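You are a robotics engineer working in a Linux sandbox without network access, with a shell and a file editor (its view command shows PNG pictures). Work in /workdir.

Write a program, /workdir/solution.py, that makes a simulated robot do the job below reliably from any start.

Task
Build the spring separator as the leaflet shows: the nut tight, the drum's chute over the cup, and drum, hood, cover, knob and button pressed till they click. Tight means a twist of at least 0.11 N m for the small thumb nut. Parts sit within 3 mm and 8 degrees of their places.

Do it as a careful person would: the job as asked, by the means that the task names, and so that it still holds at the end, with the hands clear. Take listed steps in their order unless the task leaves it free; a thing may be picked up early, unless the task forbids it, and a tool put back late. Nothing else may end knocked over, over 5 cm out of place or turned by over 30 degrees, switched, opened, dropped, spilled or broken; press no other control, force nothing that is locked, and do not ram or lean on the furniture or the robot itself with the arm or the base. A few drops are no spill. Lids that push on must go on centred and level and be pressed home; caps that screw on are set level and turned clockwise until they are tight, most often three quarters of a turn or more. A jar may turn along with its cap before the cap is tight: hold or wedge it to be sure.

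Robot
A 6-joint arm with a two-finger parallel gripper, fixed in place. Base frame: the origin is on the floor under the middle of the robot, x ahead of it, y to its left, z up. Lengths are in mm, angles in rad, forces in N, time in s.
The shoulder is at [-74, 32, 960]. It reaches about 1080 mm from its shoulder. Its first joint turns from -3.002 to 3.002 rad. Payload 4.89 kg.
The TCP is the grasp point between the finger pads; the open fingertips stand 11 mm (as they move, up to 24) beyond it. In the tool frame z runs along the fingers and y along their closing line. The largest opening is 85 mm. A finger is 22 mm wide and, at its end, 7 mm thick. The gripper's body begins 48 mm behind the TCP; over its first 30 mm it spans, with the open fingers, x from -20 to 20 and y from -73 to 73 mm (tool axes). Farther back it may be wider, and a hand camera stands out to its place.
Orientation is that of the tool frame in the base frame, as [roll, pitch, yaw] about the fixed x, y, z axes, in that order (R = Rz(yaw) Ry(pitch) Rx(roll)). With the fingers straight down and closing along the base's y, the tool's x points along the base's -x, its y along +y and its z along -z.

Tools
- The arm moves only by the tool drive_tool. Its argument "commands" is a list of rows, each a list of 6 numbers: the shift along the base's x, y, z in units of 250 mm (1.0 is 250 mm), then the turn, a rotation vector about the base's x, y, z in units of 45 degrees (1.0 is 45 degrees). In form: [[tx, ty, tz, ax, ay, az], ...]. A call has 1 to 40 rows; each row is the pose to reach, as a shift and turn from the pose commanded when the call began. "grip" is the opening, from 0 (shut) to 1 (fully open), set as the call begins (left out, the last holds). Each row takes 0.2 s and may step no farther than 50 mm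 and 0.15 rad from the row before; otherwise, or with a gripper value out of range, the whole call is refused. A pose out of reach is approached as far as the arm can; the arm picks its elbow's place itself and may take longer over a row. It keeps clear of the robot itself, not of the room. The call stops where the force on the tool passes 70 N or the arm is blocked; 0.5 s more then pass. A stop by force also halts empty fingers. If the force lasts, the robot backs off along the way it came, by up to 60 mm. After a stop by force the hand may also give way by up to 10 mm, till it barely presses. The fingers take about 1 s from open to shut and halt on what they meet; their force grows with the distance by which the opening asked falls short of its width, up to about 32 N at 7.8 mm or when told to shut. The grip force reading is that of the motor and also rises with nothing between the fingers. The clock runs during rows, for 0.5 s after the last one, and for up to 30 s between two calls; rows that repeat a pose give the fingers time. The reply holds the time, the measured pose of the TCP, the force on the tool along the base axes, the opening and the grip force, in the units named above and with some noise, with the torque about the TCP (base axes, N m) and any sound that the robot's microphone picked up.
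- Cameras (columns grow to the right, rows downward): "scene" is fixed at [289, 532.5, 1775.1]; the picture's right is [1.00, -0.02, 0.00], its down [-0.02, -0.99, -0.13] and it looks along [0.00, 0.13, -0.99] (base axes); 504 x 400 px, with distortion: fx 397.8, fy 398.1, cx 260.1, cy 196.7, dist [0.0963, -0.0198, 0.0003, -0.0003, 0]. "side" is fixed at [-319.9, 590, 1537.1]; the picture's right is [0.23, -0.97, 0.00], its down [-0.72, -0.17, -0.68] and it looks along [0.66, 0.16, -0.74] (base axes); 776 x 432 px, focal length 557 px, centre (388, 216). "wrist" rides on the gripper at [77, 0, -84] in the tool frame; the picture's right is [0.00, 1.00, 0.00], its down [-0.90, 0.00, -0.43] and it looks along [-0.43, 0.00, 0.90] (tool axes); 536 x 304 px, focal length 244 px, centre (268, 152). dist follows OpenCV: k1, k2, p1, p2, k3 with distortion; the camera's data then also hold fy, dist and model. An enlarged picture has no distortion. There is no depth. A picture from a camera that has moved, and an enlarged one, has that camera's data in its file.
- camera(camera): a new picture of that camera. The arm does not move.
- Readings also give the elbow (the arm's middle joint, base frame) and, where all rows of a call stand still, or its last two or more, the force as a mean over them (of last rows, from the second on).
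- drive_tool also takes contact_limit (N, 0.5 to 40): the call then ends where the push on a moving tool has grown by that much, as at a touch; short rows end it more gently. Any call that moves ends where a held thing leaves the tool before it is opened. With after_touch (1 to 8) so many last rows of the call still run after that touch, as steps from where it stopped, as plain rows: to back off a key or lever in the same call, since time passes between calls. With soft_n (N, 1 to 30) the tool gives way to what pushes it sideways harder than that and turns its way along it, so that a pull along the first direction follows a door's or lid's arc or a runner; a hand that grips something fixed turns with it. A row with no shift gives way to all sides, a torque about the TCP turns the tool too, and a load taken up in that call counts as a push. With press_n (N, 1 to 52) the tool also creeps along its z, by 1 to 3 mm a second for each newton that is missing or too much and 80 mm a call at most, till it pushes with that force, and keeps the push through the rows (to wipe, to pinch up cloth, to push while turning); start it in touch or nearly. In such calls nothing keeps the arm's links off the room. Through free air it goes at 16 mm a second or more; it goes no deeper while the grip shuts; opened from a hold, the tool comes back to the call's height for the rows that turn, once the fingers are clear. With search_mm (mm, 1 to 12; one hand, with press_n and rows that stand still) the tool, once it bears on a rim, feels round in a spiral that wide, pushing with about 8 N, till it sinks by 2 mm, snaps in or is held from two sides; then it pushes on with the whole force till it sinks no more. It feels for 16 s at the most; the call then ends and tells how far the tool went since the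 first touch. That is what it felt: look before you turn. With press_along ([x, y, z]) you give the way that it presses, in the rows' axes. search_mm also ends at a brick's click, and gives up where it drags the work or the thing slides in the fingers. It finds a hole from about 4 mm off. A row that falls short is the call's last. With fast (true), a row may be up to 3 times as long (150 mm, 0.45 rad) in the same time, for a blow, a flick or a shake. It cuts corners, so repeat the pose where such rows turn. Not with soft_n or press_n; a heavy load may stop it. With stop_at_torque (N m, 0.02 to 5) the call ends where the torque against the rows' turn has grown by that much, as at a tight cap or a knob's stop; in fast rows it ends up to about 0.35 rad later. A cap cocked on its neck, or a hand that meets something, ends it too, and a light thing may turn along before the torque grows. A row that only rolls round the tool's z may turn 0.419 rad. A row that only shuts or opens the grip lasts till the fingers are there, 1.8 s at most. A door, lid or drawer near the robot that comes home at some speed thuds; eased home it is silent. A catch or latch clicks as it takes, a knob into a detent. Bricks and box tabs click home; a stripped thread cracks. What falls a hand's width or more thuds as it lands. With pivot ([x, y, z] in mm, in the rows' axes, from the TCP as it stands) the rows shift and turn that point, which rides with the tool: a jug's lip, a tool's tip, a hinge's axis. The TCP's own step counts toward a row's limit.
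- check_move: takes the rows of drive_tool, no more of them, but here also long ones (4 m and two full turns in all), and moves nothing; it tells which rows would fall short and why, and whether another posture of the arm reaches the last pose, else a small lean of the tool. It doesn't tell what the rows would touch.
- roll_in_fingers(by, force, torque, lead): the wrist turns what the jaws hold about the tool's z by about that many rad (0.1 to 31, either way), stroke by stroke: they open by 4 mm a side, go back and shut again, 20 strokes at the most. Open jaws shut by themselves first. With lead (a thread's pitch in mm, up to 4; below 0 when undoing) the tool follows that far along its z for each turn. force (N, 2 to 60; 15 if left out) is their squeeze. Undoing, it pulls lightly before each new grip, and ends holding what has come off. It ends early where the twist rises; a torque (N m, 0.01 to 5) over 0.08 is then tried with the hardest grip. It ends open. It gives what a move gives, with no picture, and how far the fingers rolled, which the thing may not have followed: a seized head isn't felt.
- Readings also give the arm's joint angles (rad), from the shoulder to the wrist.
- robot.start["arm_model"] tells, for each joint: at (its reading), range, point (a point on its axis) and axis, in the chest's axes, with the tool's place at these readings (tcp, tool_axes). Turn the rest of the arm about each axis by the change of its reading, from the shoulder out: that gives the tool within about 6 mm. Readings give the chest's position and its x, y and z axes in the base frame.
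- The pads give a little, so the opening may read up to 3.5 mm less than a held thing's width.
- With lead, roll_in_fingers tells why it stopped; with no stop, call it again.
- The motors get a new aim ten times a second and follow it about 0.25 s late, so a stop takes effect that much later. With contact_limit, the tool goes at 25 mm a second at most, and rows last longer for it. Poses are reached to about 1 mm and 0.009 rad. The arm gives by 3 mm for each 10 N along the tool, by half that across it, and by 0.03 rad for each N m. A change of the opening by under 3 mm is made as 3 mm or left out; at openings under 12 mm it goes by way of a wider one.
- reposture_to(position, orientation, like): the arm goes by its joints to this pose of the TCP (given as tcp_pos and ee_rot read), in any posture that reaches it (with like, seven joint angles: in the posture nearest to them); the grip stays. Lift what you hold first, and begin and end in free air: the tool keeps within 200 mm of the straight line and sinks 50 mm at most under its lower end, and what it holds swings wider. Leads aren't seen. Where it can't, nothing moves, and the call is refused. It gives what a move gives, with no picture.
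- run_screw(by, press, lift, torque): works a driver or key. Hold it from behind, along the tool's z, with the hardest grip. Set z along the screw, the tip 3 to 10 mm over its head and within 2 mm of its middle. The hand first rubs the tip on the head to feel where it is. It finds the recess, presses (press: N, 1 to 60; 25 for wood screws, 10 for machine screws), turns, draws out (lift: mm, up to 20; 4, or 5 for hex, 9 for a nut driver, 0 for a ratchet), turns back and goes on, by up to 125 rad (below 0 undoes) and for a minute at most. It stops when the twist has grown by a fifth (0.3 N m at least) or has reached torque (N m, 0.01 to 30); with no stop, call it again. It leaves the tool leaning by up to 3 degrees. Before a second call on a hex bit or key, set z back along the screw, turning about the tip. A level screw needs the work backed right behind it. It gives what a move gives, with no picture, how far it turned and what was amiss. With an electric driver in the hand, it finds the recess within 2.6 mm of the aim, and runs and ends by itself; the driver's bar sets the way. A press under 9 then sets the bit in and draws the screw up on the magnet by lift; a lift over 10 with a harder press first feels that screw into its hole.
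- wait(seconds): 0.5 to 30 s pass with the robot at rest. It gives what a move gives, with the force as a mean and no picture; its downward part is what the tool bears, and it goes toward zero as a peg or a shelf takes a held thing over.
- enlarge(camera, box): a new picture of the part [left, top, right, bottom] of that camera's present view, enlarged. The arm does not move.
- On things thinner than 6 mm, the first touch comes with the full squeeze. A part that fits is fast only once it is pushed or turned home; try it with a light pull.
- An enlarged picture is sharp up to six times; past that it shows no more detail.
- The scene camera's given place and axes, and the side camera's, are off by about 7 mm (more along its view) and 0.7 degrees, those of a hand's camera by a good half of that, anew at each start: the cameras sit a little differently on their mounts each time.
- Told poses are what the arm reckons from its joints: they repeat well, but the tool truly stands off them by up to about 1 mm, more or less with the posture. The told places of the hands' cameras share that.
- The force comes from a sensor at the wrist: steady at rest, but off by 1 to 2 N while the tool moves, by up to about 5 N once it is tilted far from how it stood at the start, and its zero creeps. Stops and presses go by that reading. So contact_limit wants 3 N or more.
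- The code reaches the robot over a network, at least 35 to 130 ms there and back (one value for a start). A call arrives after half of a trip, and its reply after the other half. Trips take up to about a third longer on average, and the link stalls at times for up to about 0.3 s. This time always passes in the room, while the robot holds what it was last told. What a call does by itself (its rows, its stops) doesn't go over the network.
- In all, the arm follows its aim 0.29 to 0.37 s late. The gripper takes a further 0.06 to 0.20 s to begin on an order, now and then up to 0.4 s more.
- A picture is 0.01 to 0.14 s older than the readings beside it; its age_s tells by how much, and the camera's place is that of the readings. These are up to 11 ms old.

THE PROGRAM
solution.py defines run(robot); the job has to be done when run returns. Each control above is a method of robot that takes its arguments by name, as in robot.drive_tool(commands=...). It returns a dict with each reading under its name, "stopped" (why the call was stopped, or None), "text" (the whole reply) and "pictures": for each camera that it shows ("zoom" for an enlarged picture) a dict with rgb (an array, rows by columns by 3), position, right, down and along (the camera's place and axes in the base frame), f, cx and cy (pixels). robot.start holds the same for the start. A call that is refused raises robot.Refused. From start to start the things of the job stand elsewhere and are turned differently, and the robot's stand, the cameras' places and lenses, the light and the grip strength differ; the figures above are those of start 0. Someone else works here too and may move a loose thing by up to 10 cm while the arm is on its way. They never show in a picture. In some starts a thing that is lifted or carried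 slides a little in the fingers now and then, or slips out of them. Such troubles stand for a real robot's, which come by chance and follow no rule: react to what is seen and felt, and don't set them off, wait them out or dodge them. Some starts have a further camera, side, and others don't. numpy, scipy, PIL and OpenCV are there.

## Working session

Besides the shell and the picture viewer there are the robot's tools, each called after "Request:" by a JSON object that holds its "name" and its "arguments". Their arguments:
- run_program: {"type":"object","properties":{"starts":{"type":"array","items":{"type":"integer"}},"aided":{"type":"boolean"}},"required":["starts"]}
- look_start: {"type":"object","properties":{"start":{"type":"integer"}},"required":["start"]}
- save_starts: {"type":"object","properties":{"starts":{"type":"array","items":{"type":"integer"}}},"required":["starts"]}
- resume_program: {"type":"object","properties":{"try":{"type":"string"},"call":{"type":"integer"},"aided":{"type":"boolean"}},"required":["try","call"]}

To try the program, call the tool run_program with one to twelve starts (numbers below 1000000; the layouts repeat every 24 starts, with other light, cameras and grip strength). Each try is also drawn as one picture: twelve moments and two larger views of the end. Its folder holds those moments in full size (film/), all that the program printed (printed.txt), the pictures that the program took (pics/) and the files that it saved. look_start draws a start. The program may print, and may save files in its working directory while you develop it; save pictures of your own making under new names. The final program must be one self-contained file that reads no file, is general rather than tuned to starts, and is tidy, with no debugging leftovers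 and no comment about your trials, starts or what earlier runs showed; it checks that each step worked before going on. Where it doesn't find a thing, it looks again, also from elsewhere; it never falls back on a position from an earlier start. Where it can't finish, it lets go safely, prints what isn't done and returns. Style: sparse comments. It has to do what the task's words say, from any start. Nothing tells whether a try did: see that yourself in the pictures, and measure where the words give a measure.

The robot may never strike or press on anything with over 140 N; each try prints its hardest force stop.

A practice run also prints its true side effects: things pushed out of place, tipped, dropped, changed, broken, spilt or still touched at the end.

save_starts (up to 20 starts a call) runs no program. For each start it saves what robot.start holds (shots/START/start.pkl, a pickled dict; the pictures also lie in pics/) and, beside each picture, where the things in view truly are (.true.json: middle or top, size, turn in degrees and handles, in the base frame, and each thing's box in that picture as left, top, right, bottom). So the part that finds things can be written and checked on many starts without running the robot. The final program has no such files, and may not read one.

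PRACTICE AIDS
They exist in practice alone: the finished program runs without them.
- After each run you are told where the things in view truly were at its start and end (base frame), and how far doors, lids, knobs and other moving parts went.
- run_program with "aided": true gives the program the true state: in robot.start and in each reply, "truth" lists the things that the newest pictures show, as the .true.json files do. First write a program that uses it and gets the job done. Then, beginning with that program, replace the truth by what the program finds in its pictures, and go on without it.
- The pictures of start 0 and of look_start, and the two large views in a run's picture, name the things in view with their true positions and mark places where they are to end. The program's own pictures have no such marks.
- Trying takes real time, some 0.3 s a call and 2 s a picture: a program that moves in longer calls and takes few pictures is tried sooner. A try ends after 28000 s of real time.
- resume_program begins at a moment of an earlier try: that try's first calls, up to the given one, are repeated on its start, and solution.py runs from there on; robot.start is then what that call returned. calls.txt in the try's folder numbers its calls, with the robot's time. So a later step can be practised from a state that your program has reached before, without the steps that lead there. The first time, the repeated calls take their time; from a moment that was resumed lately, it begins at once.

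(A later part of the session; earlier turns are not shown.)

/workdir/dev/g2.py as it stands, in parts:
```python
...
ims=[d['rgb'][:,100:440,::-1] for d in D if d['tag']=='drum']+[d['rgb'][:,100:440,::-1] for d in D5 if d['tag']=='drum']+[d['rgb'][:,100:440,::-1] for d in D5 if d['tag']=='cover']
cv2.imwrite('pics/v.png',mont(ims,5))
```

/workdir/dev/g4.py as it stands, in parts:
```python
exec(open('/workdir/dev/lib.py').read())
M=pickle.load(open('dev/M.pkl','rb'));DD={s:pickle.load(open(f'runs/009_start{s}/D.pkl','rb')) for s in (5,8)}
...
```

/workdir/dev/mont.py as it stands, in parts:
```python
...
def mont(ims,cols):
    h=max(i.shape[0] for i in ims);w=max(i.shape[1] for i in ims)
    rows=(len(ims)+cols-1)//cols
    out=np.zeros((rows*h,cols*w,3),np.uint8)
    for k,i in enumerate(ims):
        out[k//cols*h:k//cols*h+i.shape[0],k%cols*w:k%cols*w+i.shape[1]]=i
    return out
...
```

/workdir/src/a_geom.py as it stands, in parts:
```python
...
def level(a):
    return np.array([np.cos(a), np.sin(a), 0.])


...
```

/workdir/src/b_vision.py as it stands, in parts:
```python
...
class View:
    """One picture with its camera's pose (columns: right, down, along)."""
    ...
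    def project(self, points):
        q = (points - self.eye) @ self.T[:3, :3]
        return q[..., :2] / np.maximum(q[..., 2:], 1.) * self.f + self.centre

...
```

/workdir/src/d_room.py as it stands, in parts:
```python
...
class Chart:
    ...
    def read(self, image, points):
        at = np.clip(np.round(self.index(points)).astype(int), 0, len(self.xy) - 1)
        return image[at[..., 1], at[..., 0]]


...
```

```bash
cd /workdir && cat src/d_room.py src/f_job.py
```

```text
# ---------------------------------------------------------------- what is in the way

def prisms(shape, T):
    """Upright prisms (side normals, offsets, top) that hold the shape's solids."""
    flat = T[:3, 0] if abs(T[2, 2]) > .7 else T[:3, 2]
    normals = np.array([level(heading(flat) + k * PI / 8)[:2] for k in range(16)])
    solids = [apply(T, s) for s in [*shape.solids, *shape.clear]]
    return [(normals, (s[:, :2] @ normals.T).max(0), s[:, 2].max()) for s in solids]


class Chart:
    """A grid over the table."""

    def __init__(self, middle, half, cell):
        self.low, self.cell = np.asarray(middle[:2]) - half, cell
        axis = np.arange(0, 2 * half, cell)
        self.xy = np.stack(np.meshgrid(axis, axis), -1) + self.low

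    def points(self, z):
        return np.concatenate([self.xy, np.full(self.xy.shape[:2] + (1,), z)], -1)

    def index(self, points):
        return (np.asarray(points)[..., :2] - self.low) / self.cell

    def read(self, image, points):
        at = np.clip(np.round(self.index(points)).astype(int), 0, len(self.xy) - 1)
        return image[at[..., 1], at[..., 0]]


class Room:
    """The table, the base, the parts, the leaflet and other people's things."""
    CLUTTER_TOP = 50.

    def __init__(self):
        self.table = None
        self.base = None
        self.loose = {}
        self.built = {}
        self.boards = []
        self.chart = self.clutter = self.margin = None

    def things(self, skip=None):
        yield BASE, self.base
        for name, T in self.built.items():
            if name != skip:
                yield shape_of(name), self.base @ T
        for name, T in self.loose.items():
            if name != skip:
                yield shape_of(name), T

    def blockers(self, skip=None):
        return [apply(self.base @ T, s) for name, T in self.built.items() if name != skip
                for s in [*shape_of(name).solids, *shape_of(name).clear]]

    def gaps(self, balls, skip=None):
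        """For sets of balls (..., n, 4): the least gap to known things, and to unknown ones."""
        xy, z, r = balls[..., :2], balls[..., 2], balls[..., 3]
        lowest = (z - r).min()
        under = (z - r - self.table).min(-1)
        beside = np.full(under.shape, 99.)
        for shape, T in self.things(skip):
            for normals, offsets, top in prisms(shape, T):
                if top > lowest - 30:
                    out, over = (xy @ normals.T - offsets).max(-1), z - top
                    gap = np.where((out > 0) & (over > 0), np.hypot(out, over), np.maximum(out, over)) - r
                    under = np.minimum(under, gap.min(-1))
                    beside = np.minimum(beside, np.where(out > -r, gap, 99).min(-1))
        for board in self.boards:
            beside = np.minimum(beside, (board.gap(balls[..., :3]) - r).min(-1))
        unknown = np.full(under.shape, 99.)
        if self.chart is not None:
            out, over = self.chart.read(self.clutter, xy), np.maximum(z - self.table - self.CLUTTER_TOP, 0)
            unknown = (np.hypot(out, over) - r).min(-1)
        return np.minimum(under, beside), beside, unknown


# ---------------------------------------------------------------- the job

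class Step:
    """A part's place on the deck, where it first meets its mate, and how it is held (mm)."""

    def __init__(self, name, at, seat, entry, tips, width, mate=None, click=False, turns=0):
        self.name, self.at, self.seat, self.entry = name, at, seat, entry
        self.tips, self.width, self.mate, self.click, self.turns = tips, width, mate, click, turns
        self.kind = kind_of(name)
        self.shape = SHAPES[self.kind]
        self.home = pose((*at, DECK + seat))


def kind_of(name):
    return name.split()[-1]


def shape_of(name):
    return SHAPES[kind_of(name)]


STEPS = [
    Step('disc', SPINDLE, 0, 36, 2, 51),
    Step('rotor', SPINDLE, 10.1, 36, 1.8, 43, turns=4),
    Step('nut', SPINDLE, 24.1, 36, 3.5, 22.6),
    Step('rear battery', WELLS[1], 0, 13.5, 24, 26),
    Step('front battery', WELLS[0], 0, 13.5, 24, 26),
    Step('button', RUN_PIN, 0, 9.5, 3, 17, click=True),
    Step('knob', SPEED_PIN, 0, 9.5, 4, 22, click=True),
    Step('cover', HOLDER, 0, 50, 26, 42, click=True, turns=2),
    Step('cup', CUP_RING, 0, 5, 15, 44),
    Step('drum', SPINDLE, 0, 38, 46, 59.2, mate='disc', click=True, turns=1),
    Step('ring', SPINDLE, 64.2, 72.5, 9, 59.1, mate='drum'),
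    Step('hood', SPINDLE, 74.3, 82.5, 9, 59.1, mate='ring', click=True),
    Step('hopper', SPINDLE, 82.4, 94.5, 23, 50, mate='hood'),
]


class Grasp:
    """The tool's pose in the part's frame, and the width that it grips."""

    def __init__(self, T, width, lean, cost=0., axial=False):
        self.T, self.width, self.lean, self.axial = T, width, lean, axial
        self.cost = cost

    @property
    def opening(self):
        return min(self.width + 15, 85)

    @property
    def release(self):
        return min(self.width + 7, 85)


def upright_grasps(step):
    grasps = []
    for tilt in np.radians([0, -8, 8, -16, 16, -24, 24, -32, 32]):
        if step.kind == 'cover':
            ways = [(0, 74), (PI, 74), (PI / 2, 42), (-PI / 2, 42)]
        elif step.kind == 'drum':
            ways = [(k * PI + a, step.width) for k in (0, 1) for a in (0, -.25, .25, -.5, .5)]
        elif step.kind == 'rotor':
            ways = [(k * PI / 2, step.width) for k in range(4)]
        else:
            ways = [(0, step.width)]
        for yaw, width in ways:
            R = tool_axes(yaw, tilt)
            point = Z * (step.tips + 4.75 + 3 * abs(np.sin(tilt)))
            inner = np.array([-5 * np.sin(tilt), 0, reach_out(width) - 4.75])
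            grasps.append(Grasp(pose(point - R @ inner, R), width, tilt, 14 * tilt ** 2 + 2 * abs(tilt)))
    return grasps


def side_grasps(step, T, leans):
    """Grasps on a lying part, the hand leaning towards the part's top by the given angles."""
    up = T[:3, :3].T @ Z
    up = unit(up - up[2] * Z)
    along = {'drum': 25., 'cover': 30.}.get(step.kind, step.shape.height / 2)
    width = step.width if step.kind != 'cover' else 74. if abs(up[0]) > .7 else 42.
    deep = 10. if step.kind in ('drum', 'cover') else 5.
    grasps = []
    for lean in leans:
        z = -(up * np.cos(lean) + Z * np.sin(lean))
        for side in (1, -1):
            y = side * np.cross(up, Z)
            R = np.stack([np.cross(y, z), y, z], 1)
            grasps.append(Grasp(pose(Z * along - z * (reach_out(width) - deep), R), width, lean, axial=True))
    return grasps


def spun(T, angles):
    """The pose turned about the vertical through its origin."""
    return [pose(T[:3, 3], turn(Z * a) @ T[:3, :3]) for a in angles]


def is_upright(T):
    return T[2, 2] > .9


ALL_WAYS = np.arange(36) * PI / 18


class Builder:
    def __init__(self, robot):
        self.arm = Arm(robot)
        self.kin = self.arm.kin
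        self.room = Room()
        self.held = None

    # ------------------------------------------------------------ planning

    def costs(self, tools, width, skip=None):
        """What speaks against each tool pose; infinite where it is out of reach or blocked."""
        tools = np.array(tools)
        q, spare = self.kin.joints(tools)
        above = tools.copy()
        above[:, 2, 3] += 60
        spare = np.minimum(spare, self.kin.joints(above)[1])
        cost = np.full(len(tools), np.inf)
        good = np.flatnonzero(spare > 4)
        if len(good):
            hand = hand_balls(width)
            balls = np.array([np.vstack([placed_balls(T, hand), self.kin.balls(T)]) for T in tools[good]])
            least, beside, unknown = self.room.gaps(balls, skip)
            cost[good] = (np.where(least < .8, np.inf, 0) + 6 * np.exp(-beside / 5) + np.exp(-beside / 20)
                          + 3 * np.exp(-np.maximum(unknown, -4) / 5) + 4 * np.exp(-spare[good] / 12)
                          + .08 * q[good, 5] ** 2 + 2 * np.exp((abs(q[good, 5]) - 3) / .08))
        return cost

    def best_pick(self, step, T, grasp):
        starts = spun(T, ALL_WAYS) if is_upright(T) and not step.turns else [T]
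        cost = self.costs([S @ grasp.T for S in starts], grasp.opening, step.name)
        return cost.min(), starts[cost.argmin()]

    def plan(self, step, T, grasps, goals):
        """The cheapest (cost, grasp, part's pose now, its goal) among the choices."""
        best = (np.inf, None, None, None)
        for grasp in grasps:
            if grasp.cost < best[0]:
                pick, start = self.best_pick(step, T, grasp)
                if pick + grasp.cost < best[0]:
                    put = self.costs([G @ grasp.T for G, _ in goals], grasp.release, step.name)
                    put = put + [extra for _, extra in goals]
                    if pick + put.min() + grasp.cost < best[0]:
                        best = (pick + put.min() + grasp.cost, grasp, start, goals[put.argmin()][0])
        return best

    def homes(self, step):
        ways = np.arange(step.turns) * 2 * PI / step.turns if step.turns else ALL_WAYS
        return [(T, 0.) for T in spun(self.room.base @ step.home, ways)]

    def free_spots(self, step, count=7):
        """Clear places on the table, well within reach."""
        room = self.room
        grid = np.arange(-400, 401, 20.)
        xy = np.stack(np.meshgrid(grid, grid), -1).reshape(-1, 2) + room.base[:2, 3]
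        balls = np.c_[xy, np.full(len(xy), room.table + 5), np.zeros(len(xy))][:, None]
        _, beside, unknown = room.gaps(balls, step.name)
        edge = room.chart.read(room.margin, xy)
        clear = np.minimum(np.minimum(beside, unknown), edge) - step.shape.span / 2
        far = np.linalg.norm(xy - self.kin.origin[:2], axis=1)
        cost = 4 * np.exp(-clear / 15) + (np.maximum(abs(far - 680) - 90, 0) / 60) ** 2
        cost = np.where(clear > 8, cost + np.linalg.norm(xy - room.base[:2, 3], axis=1) / 400, np.inf)
        spots = []
        while len(spots) < count and np.isfinite(cost.min()):
            i = cost.argmin()
            spots.append((np.r_[xy[i], room.table], cost[i]))
            cost[np.linalg.norm(xy - xy[i], axis=1) < 55] = np.inf
        return spots

    def next_move(self, step, T):
        """Plans the part's next move: to its home, or else to a better place or stance on the table."""
        ways = ALL_WAYS[::2]
        if is_upright(T):
            grasps = upright_grasps(step)
            if step.kind == 'nut':
                direct = self.plan(step, T, grasps[:1], self.homes(step))
            else:
                direct = self.plan(step, T, grasps, self.homes(step))
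            here = min(self.best_pick(step, T, g)[0] for g in grasps if g.lean == 0)
            if direct[1] is not None and (abs(direct[1].lean) < .3 or here < 4 or step.name in self.moved):
                return 'home', direct
            goals = [(G, c) for p, c in self.free_spots(step) for G in spun(pose(p), ways)]
            aside = self.plan(step, T, grasps, goals)
            return ('aside', aside) if aside[1] is not None else ('home', direct)
        spots = self.free_spots(step)
        leans = side_grasps(step, T, np.radians([45, 52, 38, 58, 32]))
        for grasp in leans:
            grasp.cost = 8 * (grasp.lean - PI / 4) ** 2
        raised = self.plan(step, T, leans, [(G, c) for p, c in spots for G in spun(pose(p), ways)])
        if raised[0] < 9 or (raised[1] is not None and step.name in self.moved):
            return 'raise', raised
        goals, middle = [], apply(T, step.shape.middle)
        for p, c in spots:
            lying = [pose(np.r_[p[:2], middle[2]], turn(Z * a)) @ pose(-middle) @ T for a in ways]
            then = np.min([self.costs([G @ g.T for G in lying], g.opening, step.name) for g in leans[:6]], 0)
            goals += [(G, c + extra) for G, extra in zip(lying, then) if np.isfinite(extra)]
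        grasps = side_grasps(step, T, np.radians([0, 12, -12, 24, -24, 36, -36, 48]))
        for grasp in grasps:
            grasp.cost = 3 * grasp.lean ** 2
        aside = self.plan(step, T, grasps, goals) if goals else (np.inf, None)
        return ('aside', aside) if aside[1] is not None else ('raise', raised)

    # ------------------------------------------------------------ moving

    def clear_way(self, poses, skip):
        balls = hand_balls(max(self.arm.width, 30))
        if self.held:
            points = apply(self.held[1], self.held[0].shape.points[::4])
            balls = np.vstack([balls, np.c_[points, np.zeros(len(points))]])
        balls = np.array([np.vstack([placed_balls(T, balls), self.kin.balls(T)]) for T in poses])
        least, _, unknown = self.room.gaps(balls, skip)
        return min(least.min(), unknown.min())

    def within_reach(self, T):
        inward = -unit(np.r_[(T[:3, 3] - self.kin.origin)[:2], 0])
        for _ in range(60):
            if self.kin.joints(T)[1] > 8:
                break
            T = shifted(T, inward * 6)
        return T

    def travel(self, goal, **options):
        """Goes to a pose in free air, no higher than it must."""
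        arm, skip = self.arm, self.held[0].name if self.held else None
        best = None
        for lift in (0, 25, 50, 80, 120, 170):
            height = min(arm.aim[2, 3], goal[2, 3]) + lift
            first, last = [self.within_reach(shifted(T, Z * (height - T[2, 3]))) if height > T[2, 3] + 1 else T
                           for T in (arm.aim, goal)]
            across = arm.swing(first, last)
            dense = [P for a, b in zip([first, *across], across) for P in arm.line(b, 20, a)]
            gap = self.clear_way([first] + dense, skip)
            if best is None or gap > best[0] + 2:
                best = gap, first, across, last
            if gap > 16:
                break
        _, first, across, last = best
        poses = (arm.line(first) if first is not arm.aim else []) + across
        poses += arm.line(goal, start=last) if last is not goal else []
        self.expect(arm.follow(poses + [goal], **options))

    def expect(self, stopped):
        """Raises where a move did not go as planned."""
        if self.held and self.arm.width < self.held[2].width - 6:
            raise Lost('the %s left the fingers' % self.held[0].name)
        if stopped:
            raise Trouble(stopped)

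    def look_pose(self, R, point, ahead):
        """A pose with these axes from which the point is in clear view."""
        return self.within_reach(pose(point - R @ [15, 0, ahead], R))

    # ------------------------------------------------------------ the base and the camera

    def calibrate(self):
        """Finds the hand camera's true mount and the table's height, rolling the hand over the base."""
        arm, room = self.arm, self.room
        for _ in range(4):
            views = []
            for roll in (0, 1.9, -1.9):
                out = heading(room.base[:3, 3] - self.kin.origin)
                if not views:
                    over = self.within_reach(pose(room.base[:3, 3] + Z * 175, tool_axes(out + PI)))
                self.travel(pose(over[:3, 3], tool_axes(out + PI + roll)), grip=1.)
                views.append(arm.look(apply(room.base, BASE.points), margin=1.2))
            tips = arm.look(apply(arm.tool, block((-11, 11), (-52, 52), (-10, 12))), margin=1.15)
            mount, base, quality = fit_mount(views, tips, room.base)
            if quality > .7:
                arm.mount, room.base, room.table = mount, base, base[2, 3]
                return
            self.survey()
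        raise Trouble('the base was not found')

    def check_base(self, near=None):
        """Fits the base from where the hand is; returns the close view, or None if it has been moved."""
        arm, room = self.arm, self.room
        views = [arm.look(apply(room.base, BASE.points), margin=1.1)]
        held = [apply(views[0].tool @ self.held[1], s) for s in self.held[0].shape.solids + list(
            self.held[0].shape.clear)] if self.held else []
        spread = [3, 3, 1, 0, 0, .03]
        for T in (room.base, slide_search(views[0], BASE, room.base, [X, Y], 12, room.blockers() + held)[0]):
            T = refine(views, BASE, T, spread, blockers=room.blockers() + held, reaches=(6, 4, 3, 2))
            if support(views[0], BASE, T, room.blockers() + held) > .6:
                break
        else:
            return None
        room.base = T
        if near is None:
            return views[0]
        views.append(arm.look(apply(T, near)))
        room.base = refine(views, BASE, T, [1, 1, 1, 0, 0, .005], blockers=room.blockers() + held, reaches=(4, 3, 2))
        views[1].hand += held
        return views[1]

    # ------------------------------------------------------------ handling

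    def inspect(self, step, T, span=16):
        """A close look at a part on the table; its pose, or None if it is not there."""
        arm, shape = self.arm, step.shape
        around = np.vstack([apply(T, shape.points) + d * span for d in (X, -X, Y, -Y)])
        view = arm.look(around, margin=1.)
        hidden = [apply(P, s) for other, P in self.room.things(step.name) for s in other.solids
                  if np.linalg.norm(apply(P, s).mean(0) - view.eye) < np.linalg.norm(apply(T, shape.middle) - view.eye)]
        tries = [T]
        if step.turns or not is_upright(T):
            middle = apply(T, shape.middle)
            ways = np.arange(-45, 45, 7.5) if step.kind == 'rotor' else np.arange(-18, 19, 6)
            tries = [pose(middle, turn(Z * np.radians(a))) @ pose(-middle) @ T for a in ways]
        T = max((slide_search(view, shape, S, [X, Y], span, hidden) for S in tries), key=lambda found: found[1])[0]
        yaw = .1 if len(tries) > 1 else 0
        T = refine([view], shape, T, [2, 2, 1.5, 0, 0, yaw], blockers=hidden)
        return T if support(view, shape, T, hidden) > .55 else None

    def approach(self, step):
        """Finds the part, plans its next move and leaves the hand above it."""
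        room = self.room
        for _ in range(4):
            if step.name not in room.loose:
                self.search(step)
            T = room.loose[step.name]
            grasp, start = self.next_move(step, T)[1][1:3]
            if grasp is None:
                raise Trouble('no way to take the %s' % step.name)
            R = (start @ grasp.T)[:3, :3]
            top = apply(T, step.shape.middle)
            top[2] = apply(T, step.shape.points)[:, 2].max()
            self.travel(self.look_pose(R, top, 75 + step.shape.span * .3), grip=1.)
            T = self.inspect(step, T)
            if T is not None:
                room.loose[step.name] = T
                aim, (_, grasp, start, goal) = self.next_move(step, T)
                if grasp is not None:
                    return aim, grasp, start, goal
            else:
                del room.loose[step.name]
        raise Trouble('the %s was not found' % step.name)

    def pick(self, step, grasp, T):
        arm = self.arm
        goal = T @ grasp.T
        way = -goal[:3, 2] if grasp.axial else Z
        height = apply(T, step.shape.points)[:, 2].max() - apply(goal, Z * reach_out(grasp.width))[2]
        above = shifted(goal, way * (height + 14) / way[2])
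        self.travel(self.within_reach(shifted(above, Z * 15)), grip=grasp.opening / 85)
        self.expect(arm.go(above, settle=2))
        if arm.go(goal, step=8, contact_limit=7) and arm.tool[2, 3] > goal[2, 3] + 2:
            arm.go(above)
            raise Trouble('the fingers met something beside the %s' % step.name)
        arm.grip(0)
        if not -4.5 < arm.width - grasp.width < 2.5:
            arm.grip(grasp.opening)
            arm.go(above)
            raise Trouble('the fingers missed the %s' % step.name)
        inhand = inverse(arm.tool) @ T
        inhand[1, 3] = 0
        self.held = step, inhand, grasp
        del self.room.loose[step.name]
        self.expect(arm.go(shifted(arm.aim, Z * 20), step=20, settle=0))

    def check_hold(self):
        """Measures how the part sits in the fingers."""
        arm, (step, inhand, grasp) = self.arm, self.held
        view = arm.look(apply(arm.tool @ inhand, step.shape.points), margin=1.35)
        frame, expected = view.tool[:3, :3], view.tool @ inhand
        spin = .04 if step.turns else 0
        spread = [3, .5, 3, .01, .08, spin if is_upright(expected) else .01]
        best = (0, expected)
        for pitch in (0, -.12, .12, -.25, .25):
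            pivot = apply(view.tool, Z * (reach_out(grasp.width) - 6))
            T = pose(pivot, turn(frame[:, 1] * pitch)) @ pose(-pivot) @ expected
            T = slide_search(view, step.shape, T, [frame[:, 0], frame[:, 2]], 7)[0]
            T = refine([view], step.shape, T, spread, frame, reaches=(12, 8, 5, 3, 2, 2))
            best = max(best, (support(view, step.shape, T, within=2), T), key=lambda found: found[0])
            if best[0] > .8:
                break
        if best[0] < .45:
            raise Trouble('the %s is not held as it should be' % step.name)
        self.held = step, inverse(view.tool) @ best[1], grasp

    def tool_for(self, goal):
        """The tool pose that brings the held part to the goal."""
        step, inhand, _ = self.held
        if step.turns or not is_upright(goal):
            return goal @ inverse(inhand)
        now = self.arm.tool @ inhand
        return pose(goal[:3, 3], turn_between(now[:3, 2], goal[:3, 2]) @ now[:3, :3]) @ inverse(inhand)

    def let_go(self, rise):
        arm, (_, _, grasp) = self.arm, self.held
        self.held = None
        arm.grip(grasp.opening if grasp.axial else grasp.release)
        way = -arm.aim[:3, 2] if grasp.axial else Z
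        arm.go(self.within_reach(shifted(arm.aim, way * rise / way[2])), step=20, settle=0)

    def set_down(self, goal):
        """Puts the held part on the table."""
        arm, (step, _, grasp) = self.arm, self.held
        self.travel(self.within_reach(shifted(goal @ inverse(self.held[1]), Z * 35)))
        self.check_hold()
        tool = goal @ inverse(self.held[1])
        self.expect(arm.go(shifted(tool, Z * 6)))
        arm.go(shifted(tool, -Z * 4), step=2, contact_limit=3.5)
        self.expect(None)
        self.room.loose[step.name] = goal
        self.moved.add(step.name)
        self.let_go(apply(goal, step.shape.points)[:, 2].max() - apply(tool, Z * reach_out(grasp.width))[2] + 18)

    def line_up(self, step, goal):
        """Carries the part over its home; returns the tool pose that seats it."""
        arm, room = self.arm, self.room
        local = inverse(room.base) @ goal
        for _ in range(3):
            goal = room.base @ local
            tool = goal @ inverse(self.held[1])
            lift = step.entry - step.seat + 30
            self.travel(self.within_reach(shifted(tool, Z * lift - tool[:3, 0] * 12)))
            self.check_hold()
            reach = 30 if step.mate else 22
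            view = self.check_base(np.vstack([circle(reach, DECK + z, *step.at) for z in (step.seat, step.entry)]))
            if view is not None:
                break
            self.find_base()
        else:
            raise Trouble('the base was not found')
        goal = room.base @ local
        if step.mate:
            mate = room.base @ room.built[step.mate]
            others = [s for s in room.blockers(step.mate) if s[:, 2].max() > mate[2, 3] + shape_of(step.mate).height]
            seen = refine([view], shape_of(step.mate), mate, [.7, .7, .5, 0, 0, 0], blockers=others, reaches=(5, 3, 2))
            if support(view, shape_of(step.mate), seen, others) > .5:
                goal = shifted(goal, seen[:3, 3] - mate[:3, 3])
        return self.tool_for(goal)

    def short_of(self, tool):
        return self.arm.tool[2, 3] - tool[2, 3]

    def insert(self, step, tool):
        arm = self.arm
        down = [0., 0., -1.]
        depth = step.entry - step.seat
        self.expect(arm.go(shifted(tool, Z * (depth + 10)), settle=0))
        self.expect(arm.go(shifted(tool, Z * (depth + 3)), step=8, settle=2))
        arm.sounds = ''
        arm.go(shifted(tool, -Z * 1.5), step=3, contact_limit=5)
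        self.expect(None)
        self.mechanics(step, tool)

    def build(self, step):
        for _ in range(5):
            aim, grasp, start, goal = self.approach(step)
            self.pick(step, grasp, start)
            if aim == 'home':
                self.insert(step, self.line_up(step, goal))
                self.room.built[step.name] = inverse(self.room.base) @ self.arm.tool @ self.held[1]
                self.let_go(step.shape.height - step.tips + 20)
                return
            self.set_down(goal)
```

```bash
cd /workdir && cat dev/hook.py dev/aided.py dev/e4.py dev/lib.py dev/mont.py
```

```text
# ---- development hooks
import pickle, time, traceback
np.set_printoptions(precision=2, suppress=True, linewidth=200)
LOG=[]; NCALL=[0]
STD=('time','tcp_pos','ee_rot','contact_force','moment','gripper_width','grip_force','joint angles','elbow','chest position','chest axes',"joints allow a turn about the tool's z of",'mean force')
class Spy:
    def __init__(s,robot): s._r=robot;s.start=robot.start;s.Refused=robot.Refused;s.truth=robot.start.get('truth')
    def __getattr__(s,k):
        f=getattr(s._r,k)
        def g(**kw):
            NCALL[0]+=1
            r=f(**kw)
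            if r.get('truth'): s.truth=r['truth']
            if 'tcp_pos' in r:
                ex=[l[:230] for l in r['text'].split('\n') if l.split(':')[0] not in STD and not l.startswith('stops so far')]
                o={a:(round(b,2) if isinstance(b,float) else b) for a,b in kw.items() if a!='commands'}
                print('  #%d %s t=%.0f'%(NCALL[0],k[:5],r['time']),len(kw.get('commands',[])),o,r['tcp_pos'],'F',r['contact_force'],'M',r['moment'],'w',r['gripper_width'],r['grip_force'],*ex)
            return r
        return g
_look=Arm.look
def look(self,*a,**k):
    v=_look(self,*a,**k);v.n=NCALL[0]
    v.rec=dict(n=v.n,rgb=v.rgb,f=v.f,c=v.centre,T=v.T.copy(),told=v.told,tool=getattr(v,'tool',None),w=getattr(v,'width',None),fits=[],truth=self.robot.truth,who=[f.name for f in traceback.extract_stack()][-5:-1])
    LOG.append(v.rec);return v
Arm.look=look
def shname(sh): return next((k for k,s in SHAPES.items() if s is sh),'base' if sh is BASE else '?')
_support=support
def support(view,shape,T,blockers=(),within=1.5):
    s=_support(view,shape,T,blockers,within)
    if hasattr(view,'rec') and view.rec['who'][-1] not in QUIET:
        view.rec['fits'].append((shname(shape),T,list(blockers),s));view.rec['T']=view.T.copy()
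        print('  @%d %s %s support %.2f'%(view.n,view.rec['who'][-1],shname(shape),s),T[:3,3],'yaw %.1f tilt %.1f'%(np.degrees(heading(T[:3,0])),np.degrees(angle(T[:3,2],Z))))
    return s
QUIET=('survey','search','photos')
def traced(name,fmt):
    f=getattr(Builder,name)
    def g(self,*a,**k):
        t=time.process_time();r=f(self,*a,**k);print(name,fmt(self,a,r),'cpu %.1f'%(time.process_time()-t));return r
    setattr(Builder,name,g)
def lean(T): return round(float(np.degrees(angle(T[:3,2],-Z))))
traced('next_move',lambda s,a,r:(a[0].name,r[0],round(float(r[1][0]),1))+(() if r[1][1] is None else (r[1][1].width,'lean',lean(r[1][2]@r[1][1].T),lean(r[1][3]@r[1][1].T),'q6',s.kin.joints(np.array([r[1][2]@r[1][1].T,r[1][3]@r[1][1].T]))[0][:,5],r[1][3][:2,3])))
_ch=Builder.check_hold
def check_hold(self,*a,**k):
    h=self.held[1];r=_ch(self,*a,**k);g=self.held[1]
    print('hold',self.held[0].name,'shift',g[:3,3]-h[:3,3],'turn',np.degrees(Rotation.from_matrix(g[:3,:3]@h[:3,:3].T).as_rotvec()));return r
Builder.check_hold=check_hold
NAMES={'floor disc':'disc','rotor':'rotor','catch cup':'cup','baffle ring':'ring','hopper':'hopper','battery':'battery','small thumb nut':'nut','separator drum':'drum','drum hood':'hood','battery cover':'cover','speed knob':'knob','run button':'button'}
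def survey(self):
    room=self.room;self.arm.look(camera='scene');T=self.arm.robot.truth;room.table=room.table or 740.
    bat=[n for n in('rear battery','front battery') if n not in room.built]
    for t in T:
        c=np.array(t['centre']);yaw=np.radians(t['yaw'])
        if t['name']=='separator base': room.base=pose(np.r_[c[:2],room.table],turn(Z*(yaw+(PI if abs(t['yaw']+91)<3 else 0))))
    for t in T:
        c=np.array(t['centre']);yaw=np.radians(t['yaw']);k=NAMES.get(t['name'])
        if not k or c[2]>780: continue
        if k=='battery': k=bat.pop(0)
        if k in room.built: continue
        R=turn(Z*yaw)
        if t['tilt']>45: R=self.lying(k,yaw)
        P=pose(c-R@[11.6*(k=='drum'),0,shape_of(k).height/2]+Z*(room.table-740),R)
        room.loose[k]=P
    room.chart=Chart(room.base[:3,3],500,4);room.clutter=np.full(room.chart.xy.shape[:2],200.,np.float32)
    m=np.zeros(room.clutter.shape,np.uint8)
    if not hasattr(self,'hull'): self.hull=np.array([P[:3,3] for P in room.loose.values()])
    cv2.fillConvexPoly(m,cv2.convexHull(np.int32(room.chart.index(self.hull))),1);room.margin=cv2.distanceTransform(m,cv2.DIST_L2,5)*4+np.where(m,35,0)
def lying(self,k,yaw):
    if k=='drum': return turn(Z*yaw)@turn(Y*np.radians(22.5))@turn(X*PI/2*DRUMSIGN)
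    return turn(Z*(yaw+COVERFLIP))@turn(Y*PI/2)
Builder.survey=survey;Builder.lying=lying
Builder.search=lambda s,step:s.survey()
Builder.find_base=lambda s:s.survey()
DRUMSIGN=-1;COVERFLIP=-PI/2
def mechanics(self,step,tool):
    arm=self.arm;down=[0.,0.,-1.]
    print('SHORT',step.name,round(self.short_of(tool),2),(arm.tool[:3,3]-tool[:3,3]))
    if step.kind=='nut':
        for i in range(4):
            arm.note(arm.robot.roll_in_fingers(by=31.,force=15.,torque=.16,lead=1.));arm.aim=arm.tool
            print('SHORT',round(self.short_of(tool),2),arm.reading['text'].split('\n')[-3:])
            if self.short_of(tool)<1.5:break
        return
    if step.click:
        for f in (12,20,30):
            arm.follow([arm.aim]*4,press_n=f,press_along=down);print('SHORT',f,round(self.short_of(tool),2))
        arm.go(shifted(arm.tool,Z*.1))
    elif self.short_of(tool)>1.2:
        arm.follow([arm.aim]*2,press_n=8,search_mm=4,press_along=down);print('SHORT',round(self.short_of(tool),2))
Builder.mechanics=mechanics
def run(robot):
    b=Builder(Spy(robot));b.moved=set()
    try:
        b.survey();b.calibrate();print('mount',b.arm.mount[:3,3],b.room.base[:3,3])
        for step in STEPS:
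            b.build(step);print('BUILT',step.name,b.room.built[step.name][:3,3]-step.home[:3,3])
    except Exception: traceback.print_exc(file=sys.stdout)
    pickle.dump(LOG,open('LOG.pkl','wb'))
import sys
import pickle,sys,glob,json
sys.path.insert(0,'/workdir/dev')
from mont import mont
for _f in sorted(glob.glob('/workdir/src/*.py')): exec(compile(open(_f).read(),_f,'exec'))
np.set_printoptions(precision=2,suppress=True,linewidth=200)
def mkview(d,mount=None):
    T=d['tool']@(Arm.MOUNT if mount is None else mount) if d.get('tool') is not None and (mount is not None or 'T' not in d) else d['T']
    v=View(dict(rgb=d['rgb'],f=d['f'],cx=d['c'][0]+.5,cy=d['c'][1]+.5,position=T[:3,3],right=T[:3,0],down=T[:3,1],along=T[:3,2]))
    if d.get('tool') is not None:
        v.tool=d['tool'];v.width=d['w'];v.hand=[apply(v.tool,s(d['w'],k)) for s in (pad,finger_back) for k in (-1,1)]
    return v
def draw(v,items,s=1,txt=None):
    im=cv2.resize(v.rgb[:,:,::-1],None,fx=s,fy=s,interpolation=cv2.INTER_CUBIC)
    for it in items:
        p,n=outline(v,*it)
        if len(p)==0: continue
        o,f=find_edges(v,p,n,4)
        for u,a,b in zip(v.project(p),o,f):
            x,y=int((u[0]+.5)*s),int((u[1]+.5)*s)
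            im[y:y+1+(s>1),x:x+1+(s>1)]=(0,255,255) if b and abs(a)<1.5 else (255,0,255)
    if txt: cv2.putText(im,txt,(4,16),0,.5,(255,255,255),1)
    return im
def calib(views,B,rounds=(25,15,8,5,3,2,2)):
    mount=Arm.MOUNT.copy()
    for reach in rounds:
        A=np.diag(1/np.array([4,4,4,.008,.008,.008,20,20,20,.001,.001,.1])**2);b=np.zeros(12)
        d=inverse(Arm.MOUNT)@mount;b[:3]=-d[:3,3]/16;b[3:6]=-Rotation.from_matrix(d[:3,:3]).as_rotvec()/.008**2
        for v in views:
            v.T=v.tool@mount;R=v.T[:3,:3]
            p,g,o,w=edge_terms(v,BASE,B,(),reach)
            J=np.c_[-g@R,-np.cross(p-v.eye,g)@R,g,np.cross(p-B[:3,3],g)];w=w*.15
            A+=J.T@(J*w[:,None]);b+=J.T@(o*w)
        s=np.linalg.solve(A,b);mount=mount@pose(s[:3],turn(s[3:6]));B=pose(B[:3,3]+s[6:9],turn(s[9:]*Z)@B[:3,:3])
    for v in views:v.T=v.tool@mount
    return mount,B
def fitgeo(sets,make,G,reaches=(10,6,4,3,2),sig=1.5):
    """sets: list of (views,T0,dof mask, per-view shift); make(**G)->Shape"""
    from scipy.optimize import least_squares
    from scipy.spatial import cKDTree
    names=list(G);n=len(names);nv=sum(len(s[0]) for s in sets)
    x0=np.r_[list(G.values()),np.zeros(6*len(sets)+3*nv)];x=x0.copy()
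    def items(x):
        sh=make(**dict(zip(names,x)));k=n+6*len(sets)
        for i,(V,T,mask) in enumerate(sets):
            d=x[n+6*i:n+6*i+6]*mask;Ti=pose(T[:3,3]+d[:3],turn(Z*d[5]*.03)@T[:3,:3]@turn(np.r_[0,d[4],d[3]]*.03))
            for v in V:
                yield v,sh,shifted(Ti,x[k:k+3]);k+=3
    pri=np.r_[np.full(n,1/sig),np.full(6*len(sets),.05),np.full(3*nv,1/.5)]
    for reach in reaches:
        Q=[]
        for v,sh,T in items(x):
            p,nr=outline(v,sh,T);o,f=find_edges(v,p,nr,reach);Q.append(((v.project(p)+nr*o[:,None])[f],v.project(p)[f],nr[f]))
        def res(x):
            out=[]
            for (v,sh,T),(q,u0,n0) in zip(items(x),Q):
                p,nr=outline(v,sh,T,step=2);u=v.project(p);i=cKDTree(np.c_[u,nr*15]).query(np.c_[u0,n0*15])[1]
                out.append(((q-u[i])*nr[i]).sum(1))
            return np.concatenate(out)
        r0=res(x);J=np.stack([(res(x+e*.1)-r0)/.1 for e in np.eye(len(x))],1);J=np.clip(J,-60,60)
        w=.3/(1+(r0/max(reach/3,.6))**2)
        x=x-np.linalg.solve(J.T@(J*w[:,None])+np.diag(pri**2),J.T@(r0*w)+pri**2*(x-x0))
    return {a:round(float(b),2) for a,b in zip(names,x)},list(items(x)),float(np.median(abs(res(x))))
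import pickle,sys,json
import numpy as np,cv2
def mont(ims,cols):
    h=max(i.shape[0] for i in ims);w=max(i.shape[1] for i in ims)
    rows=(len(ims)+cols-1)//cols
    out=np.zeros((rows*h,cols*w,3),np.uint8)
    for k,i in enumerate(ims):
        out[k//cols*h:k//cols*h+i.shape[0],k%cols*w:k%cols*w+i.shape[1]]=i
    return out
if __name__=='__main__':
  for a in (0,12):
    ims=[]
    for s in range(a,a+12):
        st=pickle.load(open(f'shots/{s}/start.pkl','rb'))
        im=st['pictures']['scene']['rgb'][:,:,::-1].copy()
        cv2.putText(im,str(s),(5,390),0,1,(0,255,255),2)
        ims.append(im)
    cv2.imwrite(f'pics/m{a}.png',mont(ims,4))
```

View /workdir/start0/pics/000_scene.png

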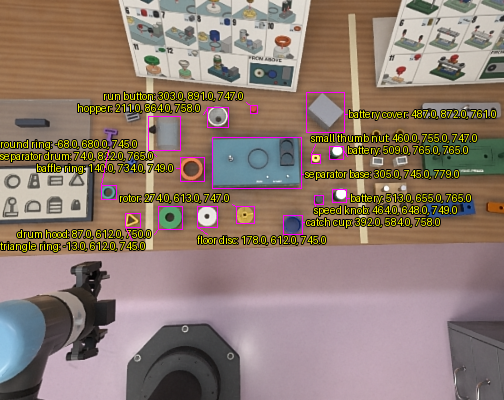

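```bash
cd /workdir && ls pics runs shots/0 shots/0/pics; cat shots/0/pics/*scene*.true.json | head -c 3500
```

```text
pics:
f5.png
f8.png
m0.png
m12.png
v.png
v2.png
v_a.png
v_b.png
v_cup.png
v_disc.png

runs:
002_start1
004_start0
005_start0
006_start0
007_start0
008_start0
009_start5
009_start8

shots/0:
pics
start.pkl

shots/0/pics:
000_scene.json
000_scene.png
000_scene.true.json
000_side.json
000_side.png
000_side.true.json
000_wrist.json
000_wrist.png
000_wrist.true.json
{"time_s": 0.0, "things": [{"name": "separator base", "centre": [305.0, 745.0, 779.0], "size": [220.0, 120.0, 78.0], "yaw": 0.0, "tilt": 0, "foot_top_z": [740.0, 817.0], "box": [212, 137, 301, 188]}, {"name": "floor disc", "centre": [178.0, 612.0, 745.0], "size": [51.0, 51.0, 10.0], "yaw": -18.0, "tilt": 0, "foot_top_z": [740.0, 750.0], "box": [197, 206, 217, 227]}, {"name": "rotor", "centre": [274.0, 613.0, 747.0], "size": [43.0, 43.0, 14.0], "yaw": -82.0, "tilt": 0, "foot_top_z": [740.0, 754.0], "box": [236, 206, 254, 223]}, {"name": "catch cup", "centre": [392.0, 584.0, 758.0], "size": [44.0, 44.0, 36.0], "yaw": -103.0, "tilt": 0, "foot_top_z": [740.0, 776.0], "box": [283, 215, 302, 234]}, {"name": "baffle ring", "centre": [140.0, 734.0, 749.0], "size": [59.0, 59.0, 18.0], "yaw": -178.0, "tilt": 0, "foot_top_z": [740.0, 758.0], "box": [180, 157, 204, 181]}, {"name": "hopper", "centre": [211.0, 864.0, 758.0], "size": [50.0, 50.0, 37.0], "yaw": -46.0, "tilt": 0, "foot_top_z": [740.0, 777.0], "box": [207, 107, 228, 127]}, {"name": "battery", "centre": [509.0, 765.0, 765.0], "size": [26.0, 26.0, 50.0], "yaw": -135.0, "tilt": 0, "foot_top_z": [740.0, 790.0], "box": [329, 146, 343, 159]}, {"name": "battery", "centre": [513.0, 655.0, 765.0], "size": [26.0, 26.0, 50.0], "yaw": 78.0, "tilt": 0, "foot_top_z":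 [740.0, 790.0], "box": [332, 189, 346, 202]}, {"name": "small thumb nut", "centre": [460.0, 755.0, 747.0], "size": [23.0, 23.0, 14.0], "yaw": 171.0, "tilt": 0, "foot_top_z": [740.0, 754.0], "box": [311, 154, 320, 163]}, {"name": "separator drum", "centre": [74.0, 822.0, 765.0], "size": [83.0, 60.0, 72.0], "yaw": -179.0, "tilt": 90, "foot_top_z": [722.0, 809.0], "box": [148, 116, 180, 150]}, {"name": "drum hood", "centre": [87.0, 612.0, 750.0], "size": [59.0, 59.0, 20.0], "yaw": 87.0, "tilt": 0, "foot_top_z": [740.0, 760.0], "box": [158, 206, 182, 229]}, {"name": "battery cover", "centre": [487.0, 872.0, 761.0], "size": [42.0, 74.0, 54.0], "yaw": 46.0, "tilt": 90, "foot_top_z": [740.0, 782.0], "box": [306, 92, 344, 132]}, {"name": "speed knob", "centre": [464.0, 648.0, 749.0], "size": [22.0, 22.0, 18.0], "yaw": -137.0, "tilt": 0, "foot_top_z": [740.0, 758.0], "box": [314, 195, 323, 204]}, {"name": "run button", "centre": [303.0, 891.0, 747.0], "size": [17.0, 17.0, 15.0], "yaw": -19.0, "tilt": 0, "foot_top_z": [740.0, 755.0], "box": [250, 105, 257, 113]}, {"name": "triangle ring", "centre": [-13.0, 612.0, 745.0], "size": [34.0, 31.0, 10.0], "yaw": 20.0, "tilt": 0, "foot_top_z": [740.0, 750.0], "box": [125, 213, 140, 227]}, {"name": "round ring", "centre": [-68.0, 680.0, 745.0], "size": [34.0, 34.0, 10.0], "yaw": 0.0, "tilt": 0, "foot_top_z": [740.0, 750.0], "box": [101, 185, 116, 199]}]}
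```

```bash
cd /workdir && cat > dev/t_conv.py <<'E'
exec(open('/workdir/dev/lib.py').read())
ims=[]
for s in range(24):
    st=pickle.load(open(f'shots/{s}/start.pkl','rb'))
    v=View(st['pictures']['scene'])
    tr=json.load(open(f'shots/{s}/pics/000_scene.true.json'))['things']
    for t in tr:
        if t['name']=='separator drum':
            c=np.array(t['centre']);yaw=np.radians(t['yaw'])
            uv=v.project(c);S=6;h=32
            M=np.float32([[S,0,-(uv[0]-h)*S],[0,S,-(uv[1]-h)*S]])
            im=cv2.warpAffine(v.rgb[:,:,::-1],M,(2*h*S,2*h*S),flags=cv2.INTER_CUBIC)
            e=v.project(c+level(yaw)*40)
            cv2.arrowedLine(im,(h*S,h*S),tuple(int(a) for a in (e-uv+h)*S),(0,0,255),1)
            cv2.putText(im,f"{s} {t['yaw']} {t['tilt']} z{c[2]}",(4,16),0,.6,(0,255,255),1)
            ims.append(cv2.resize(im,None,fx=.66,fy=.66,interpolation=cv2.INTER_AREA))
cv2.imwrite('pics/v.png',mont(ims,6))
E
python dev/t_conv.py
```

```text
(no output)
```

View /workdir/pics/v.png

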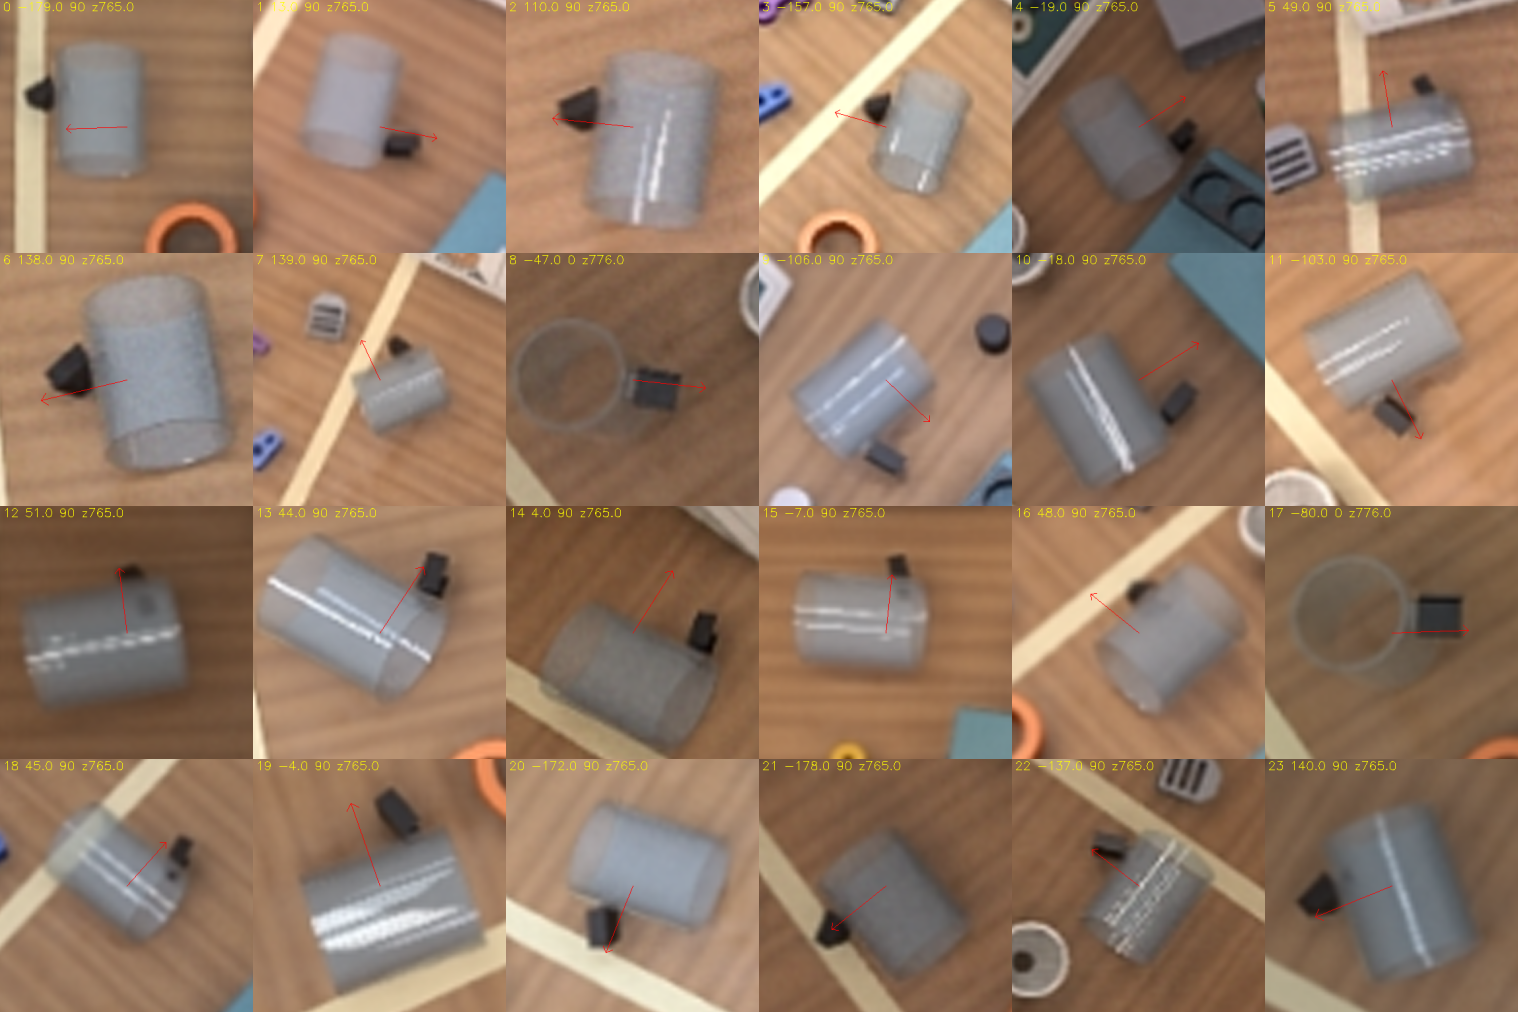

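```bash
cd /workdir && sed -i "s/=='separator drum'/=='battery cover'/" dev/t_conv.py && python dev/t_conv.py
```

```text
(no output)
```

View /workdir/pics/v.png

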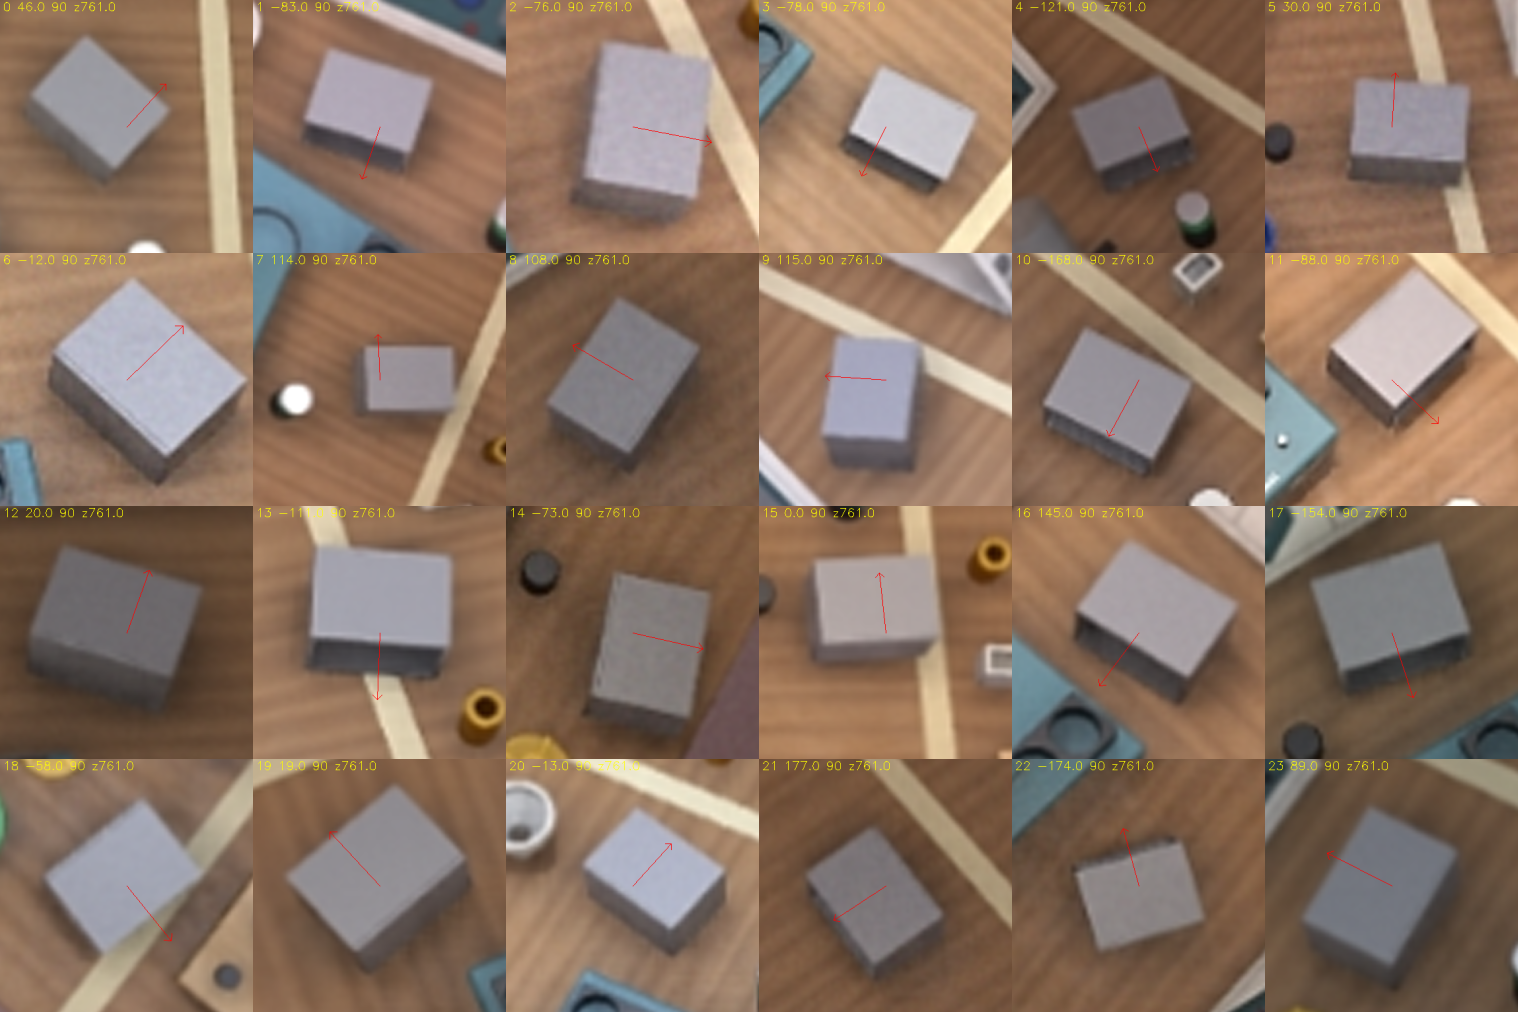

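```bash
cd /workdir && sed -i 's/^DRUMSIGN=.*/DRUMSIGN=1;COVERFLIP=PI/' dev/e4.py && cat src/*.py dev/hook.py dev/aided.py dev/e4.py > solution.py && python -c "import solution"
```

```text
(no output)
```

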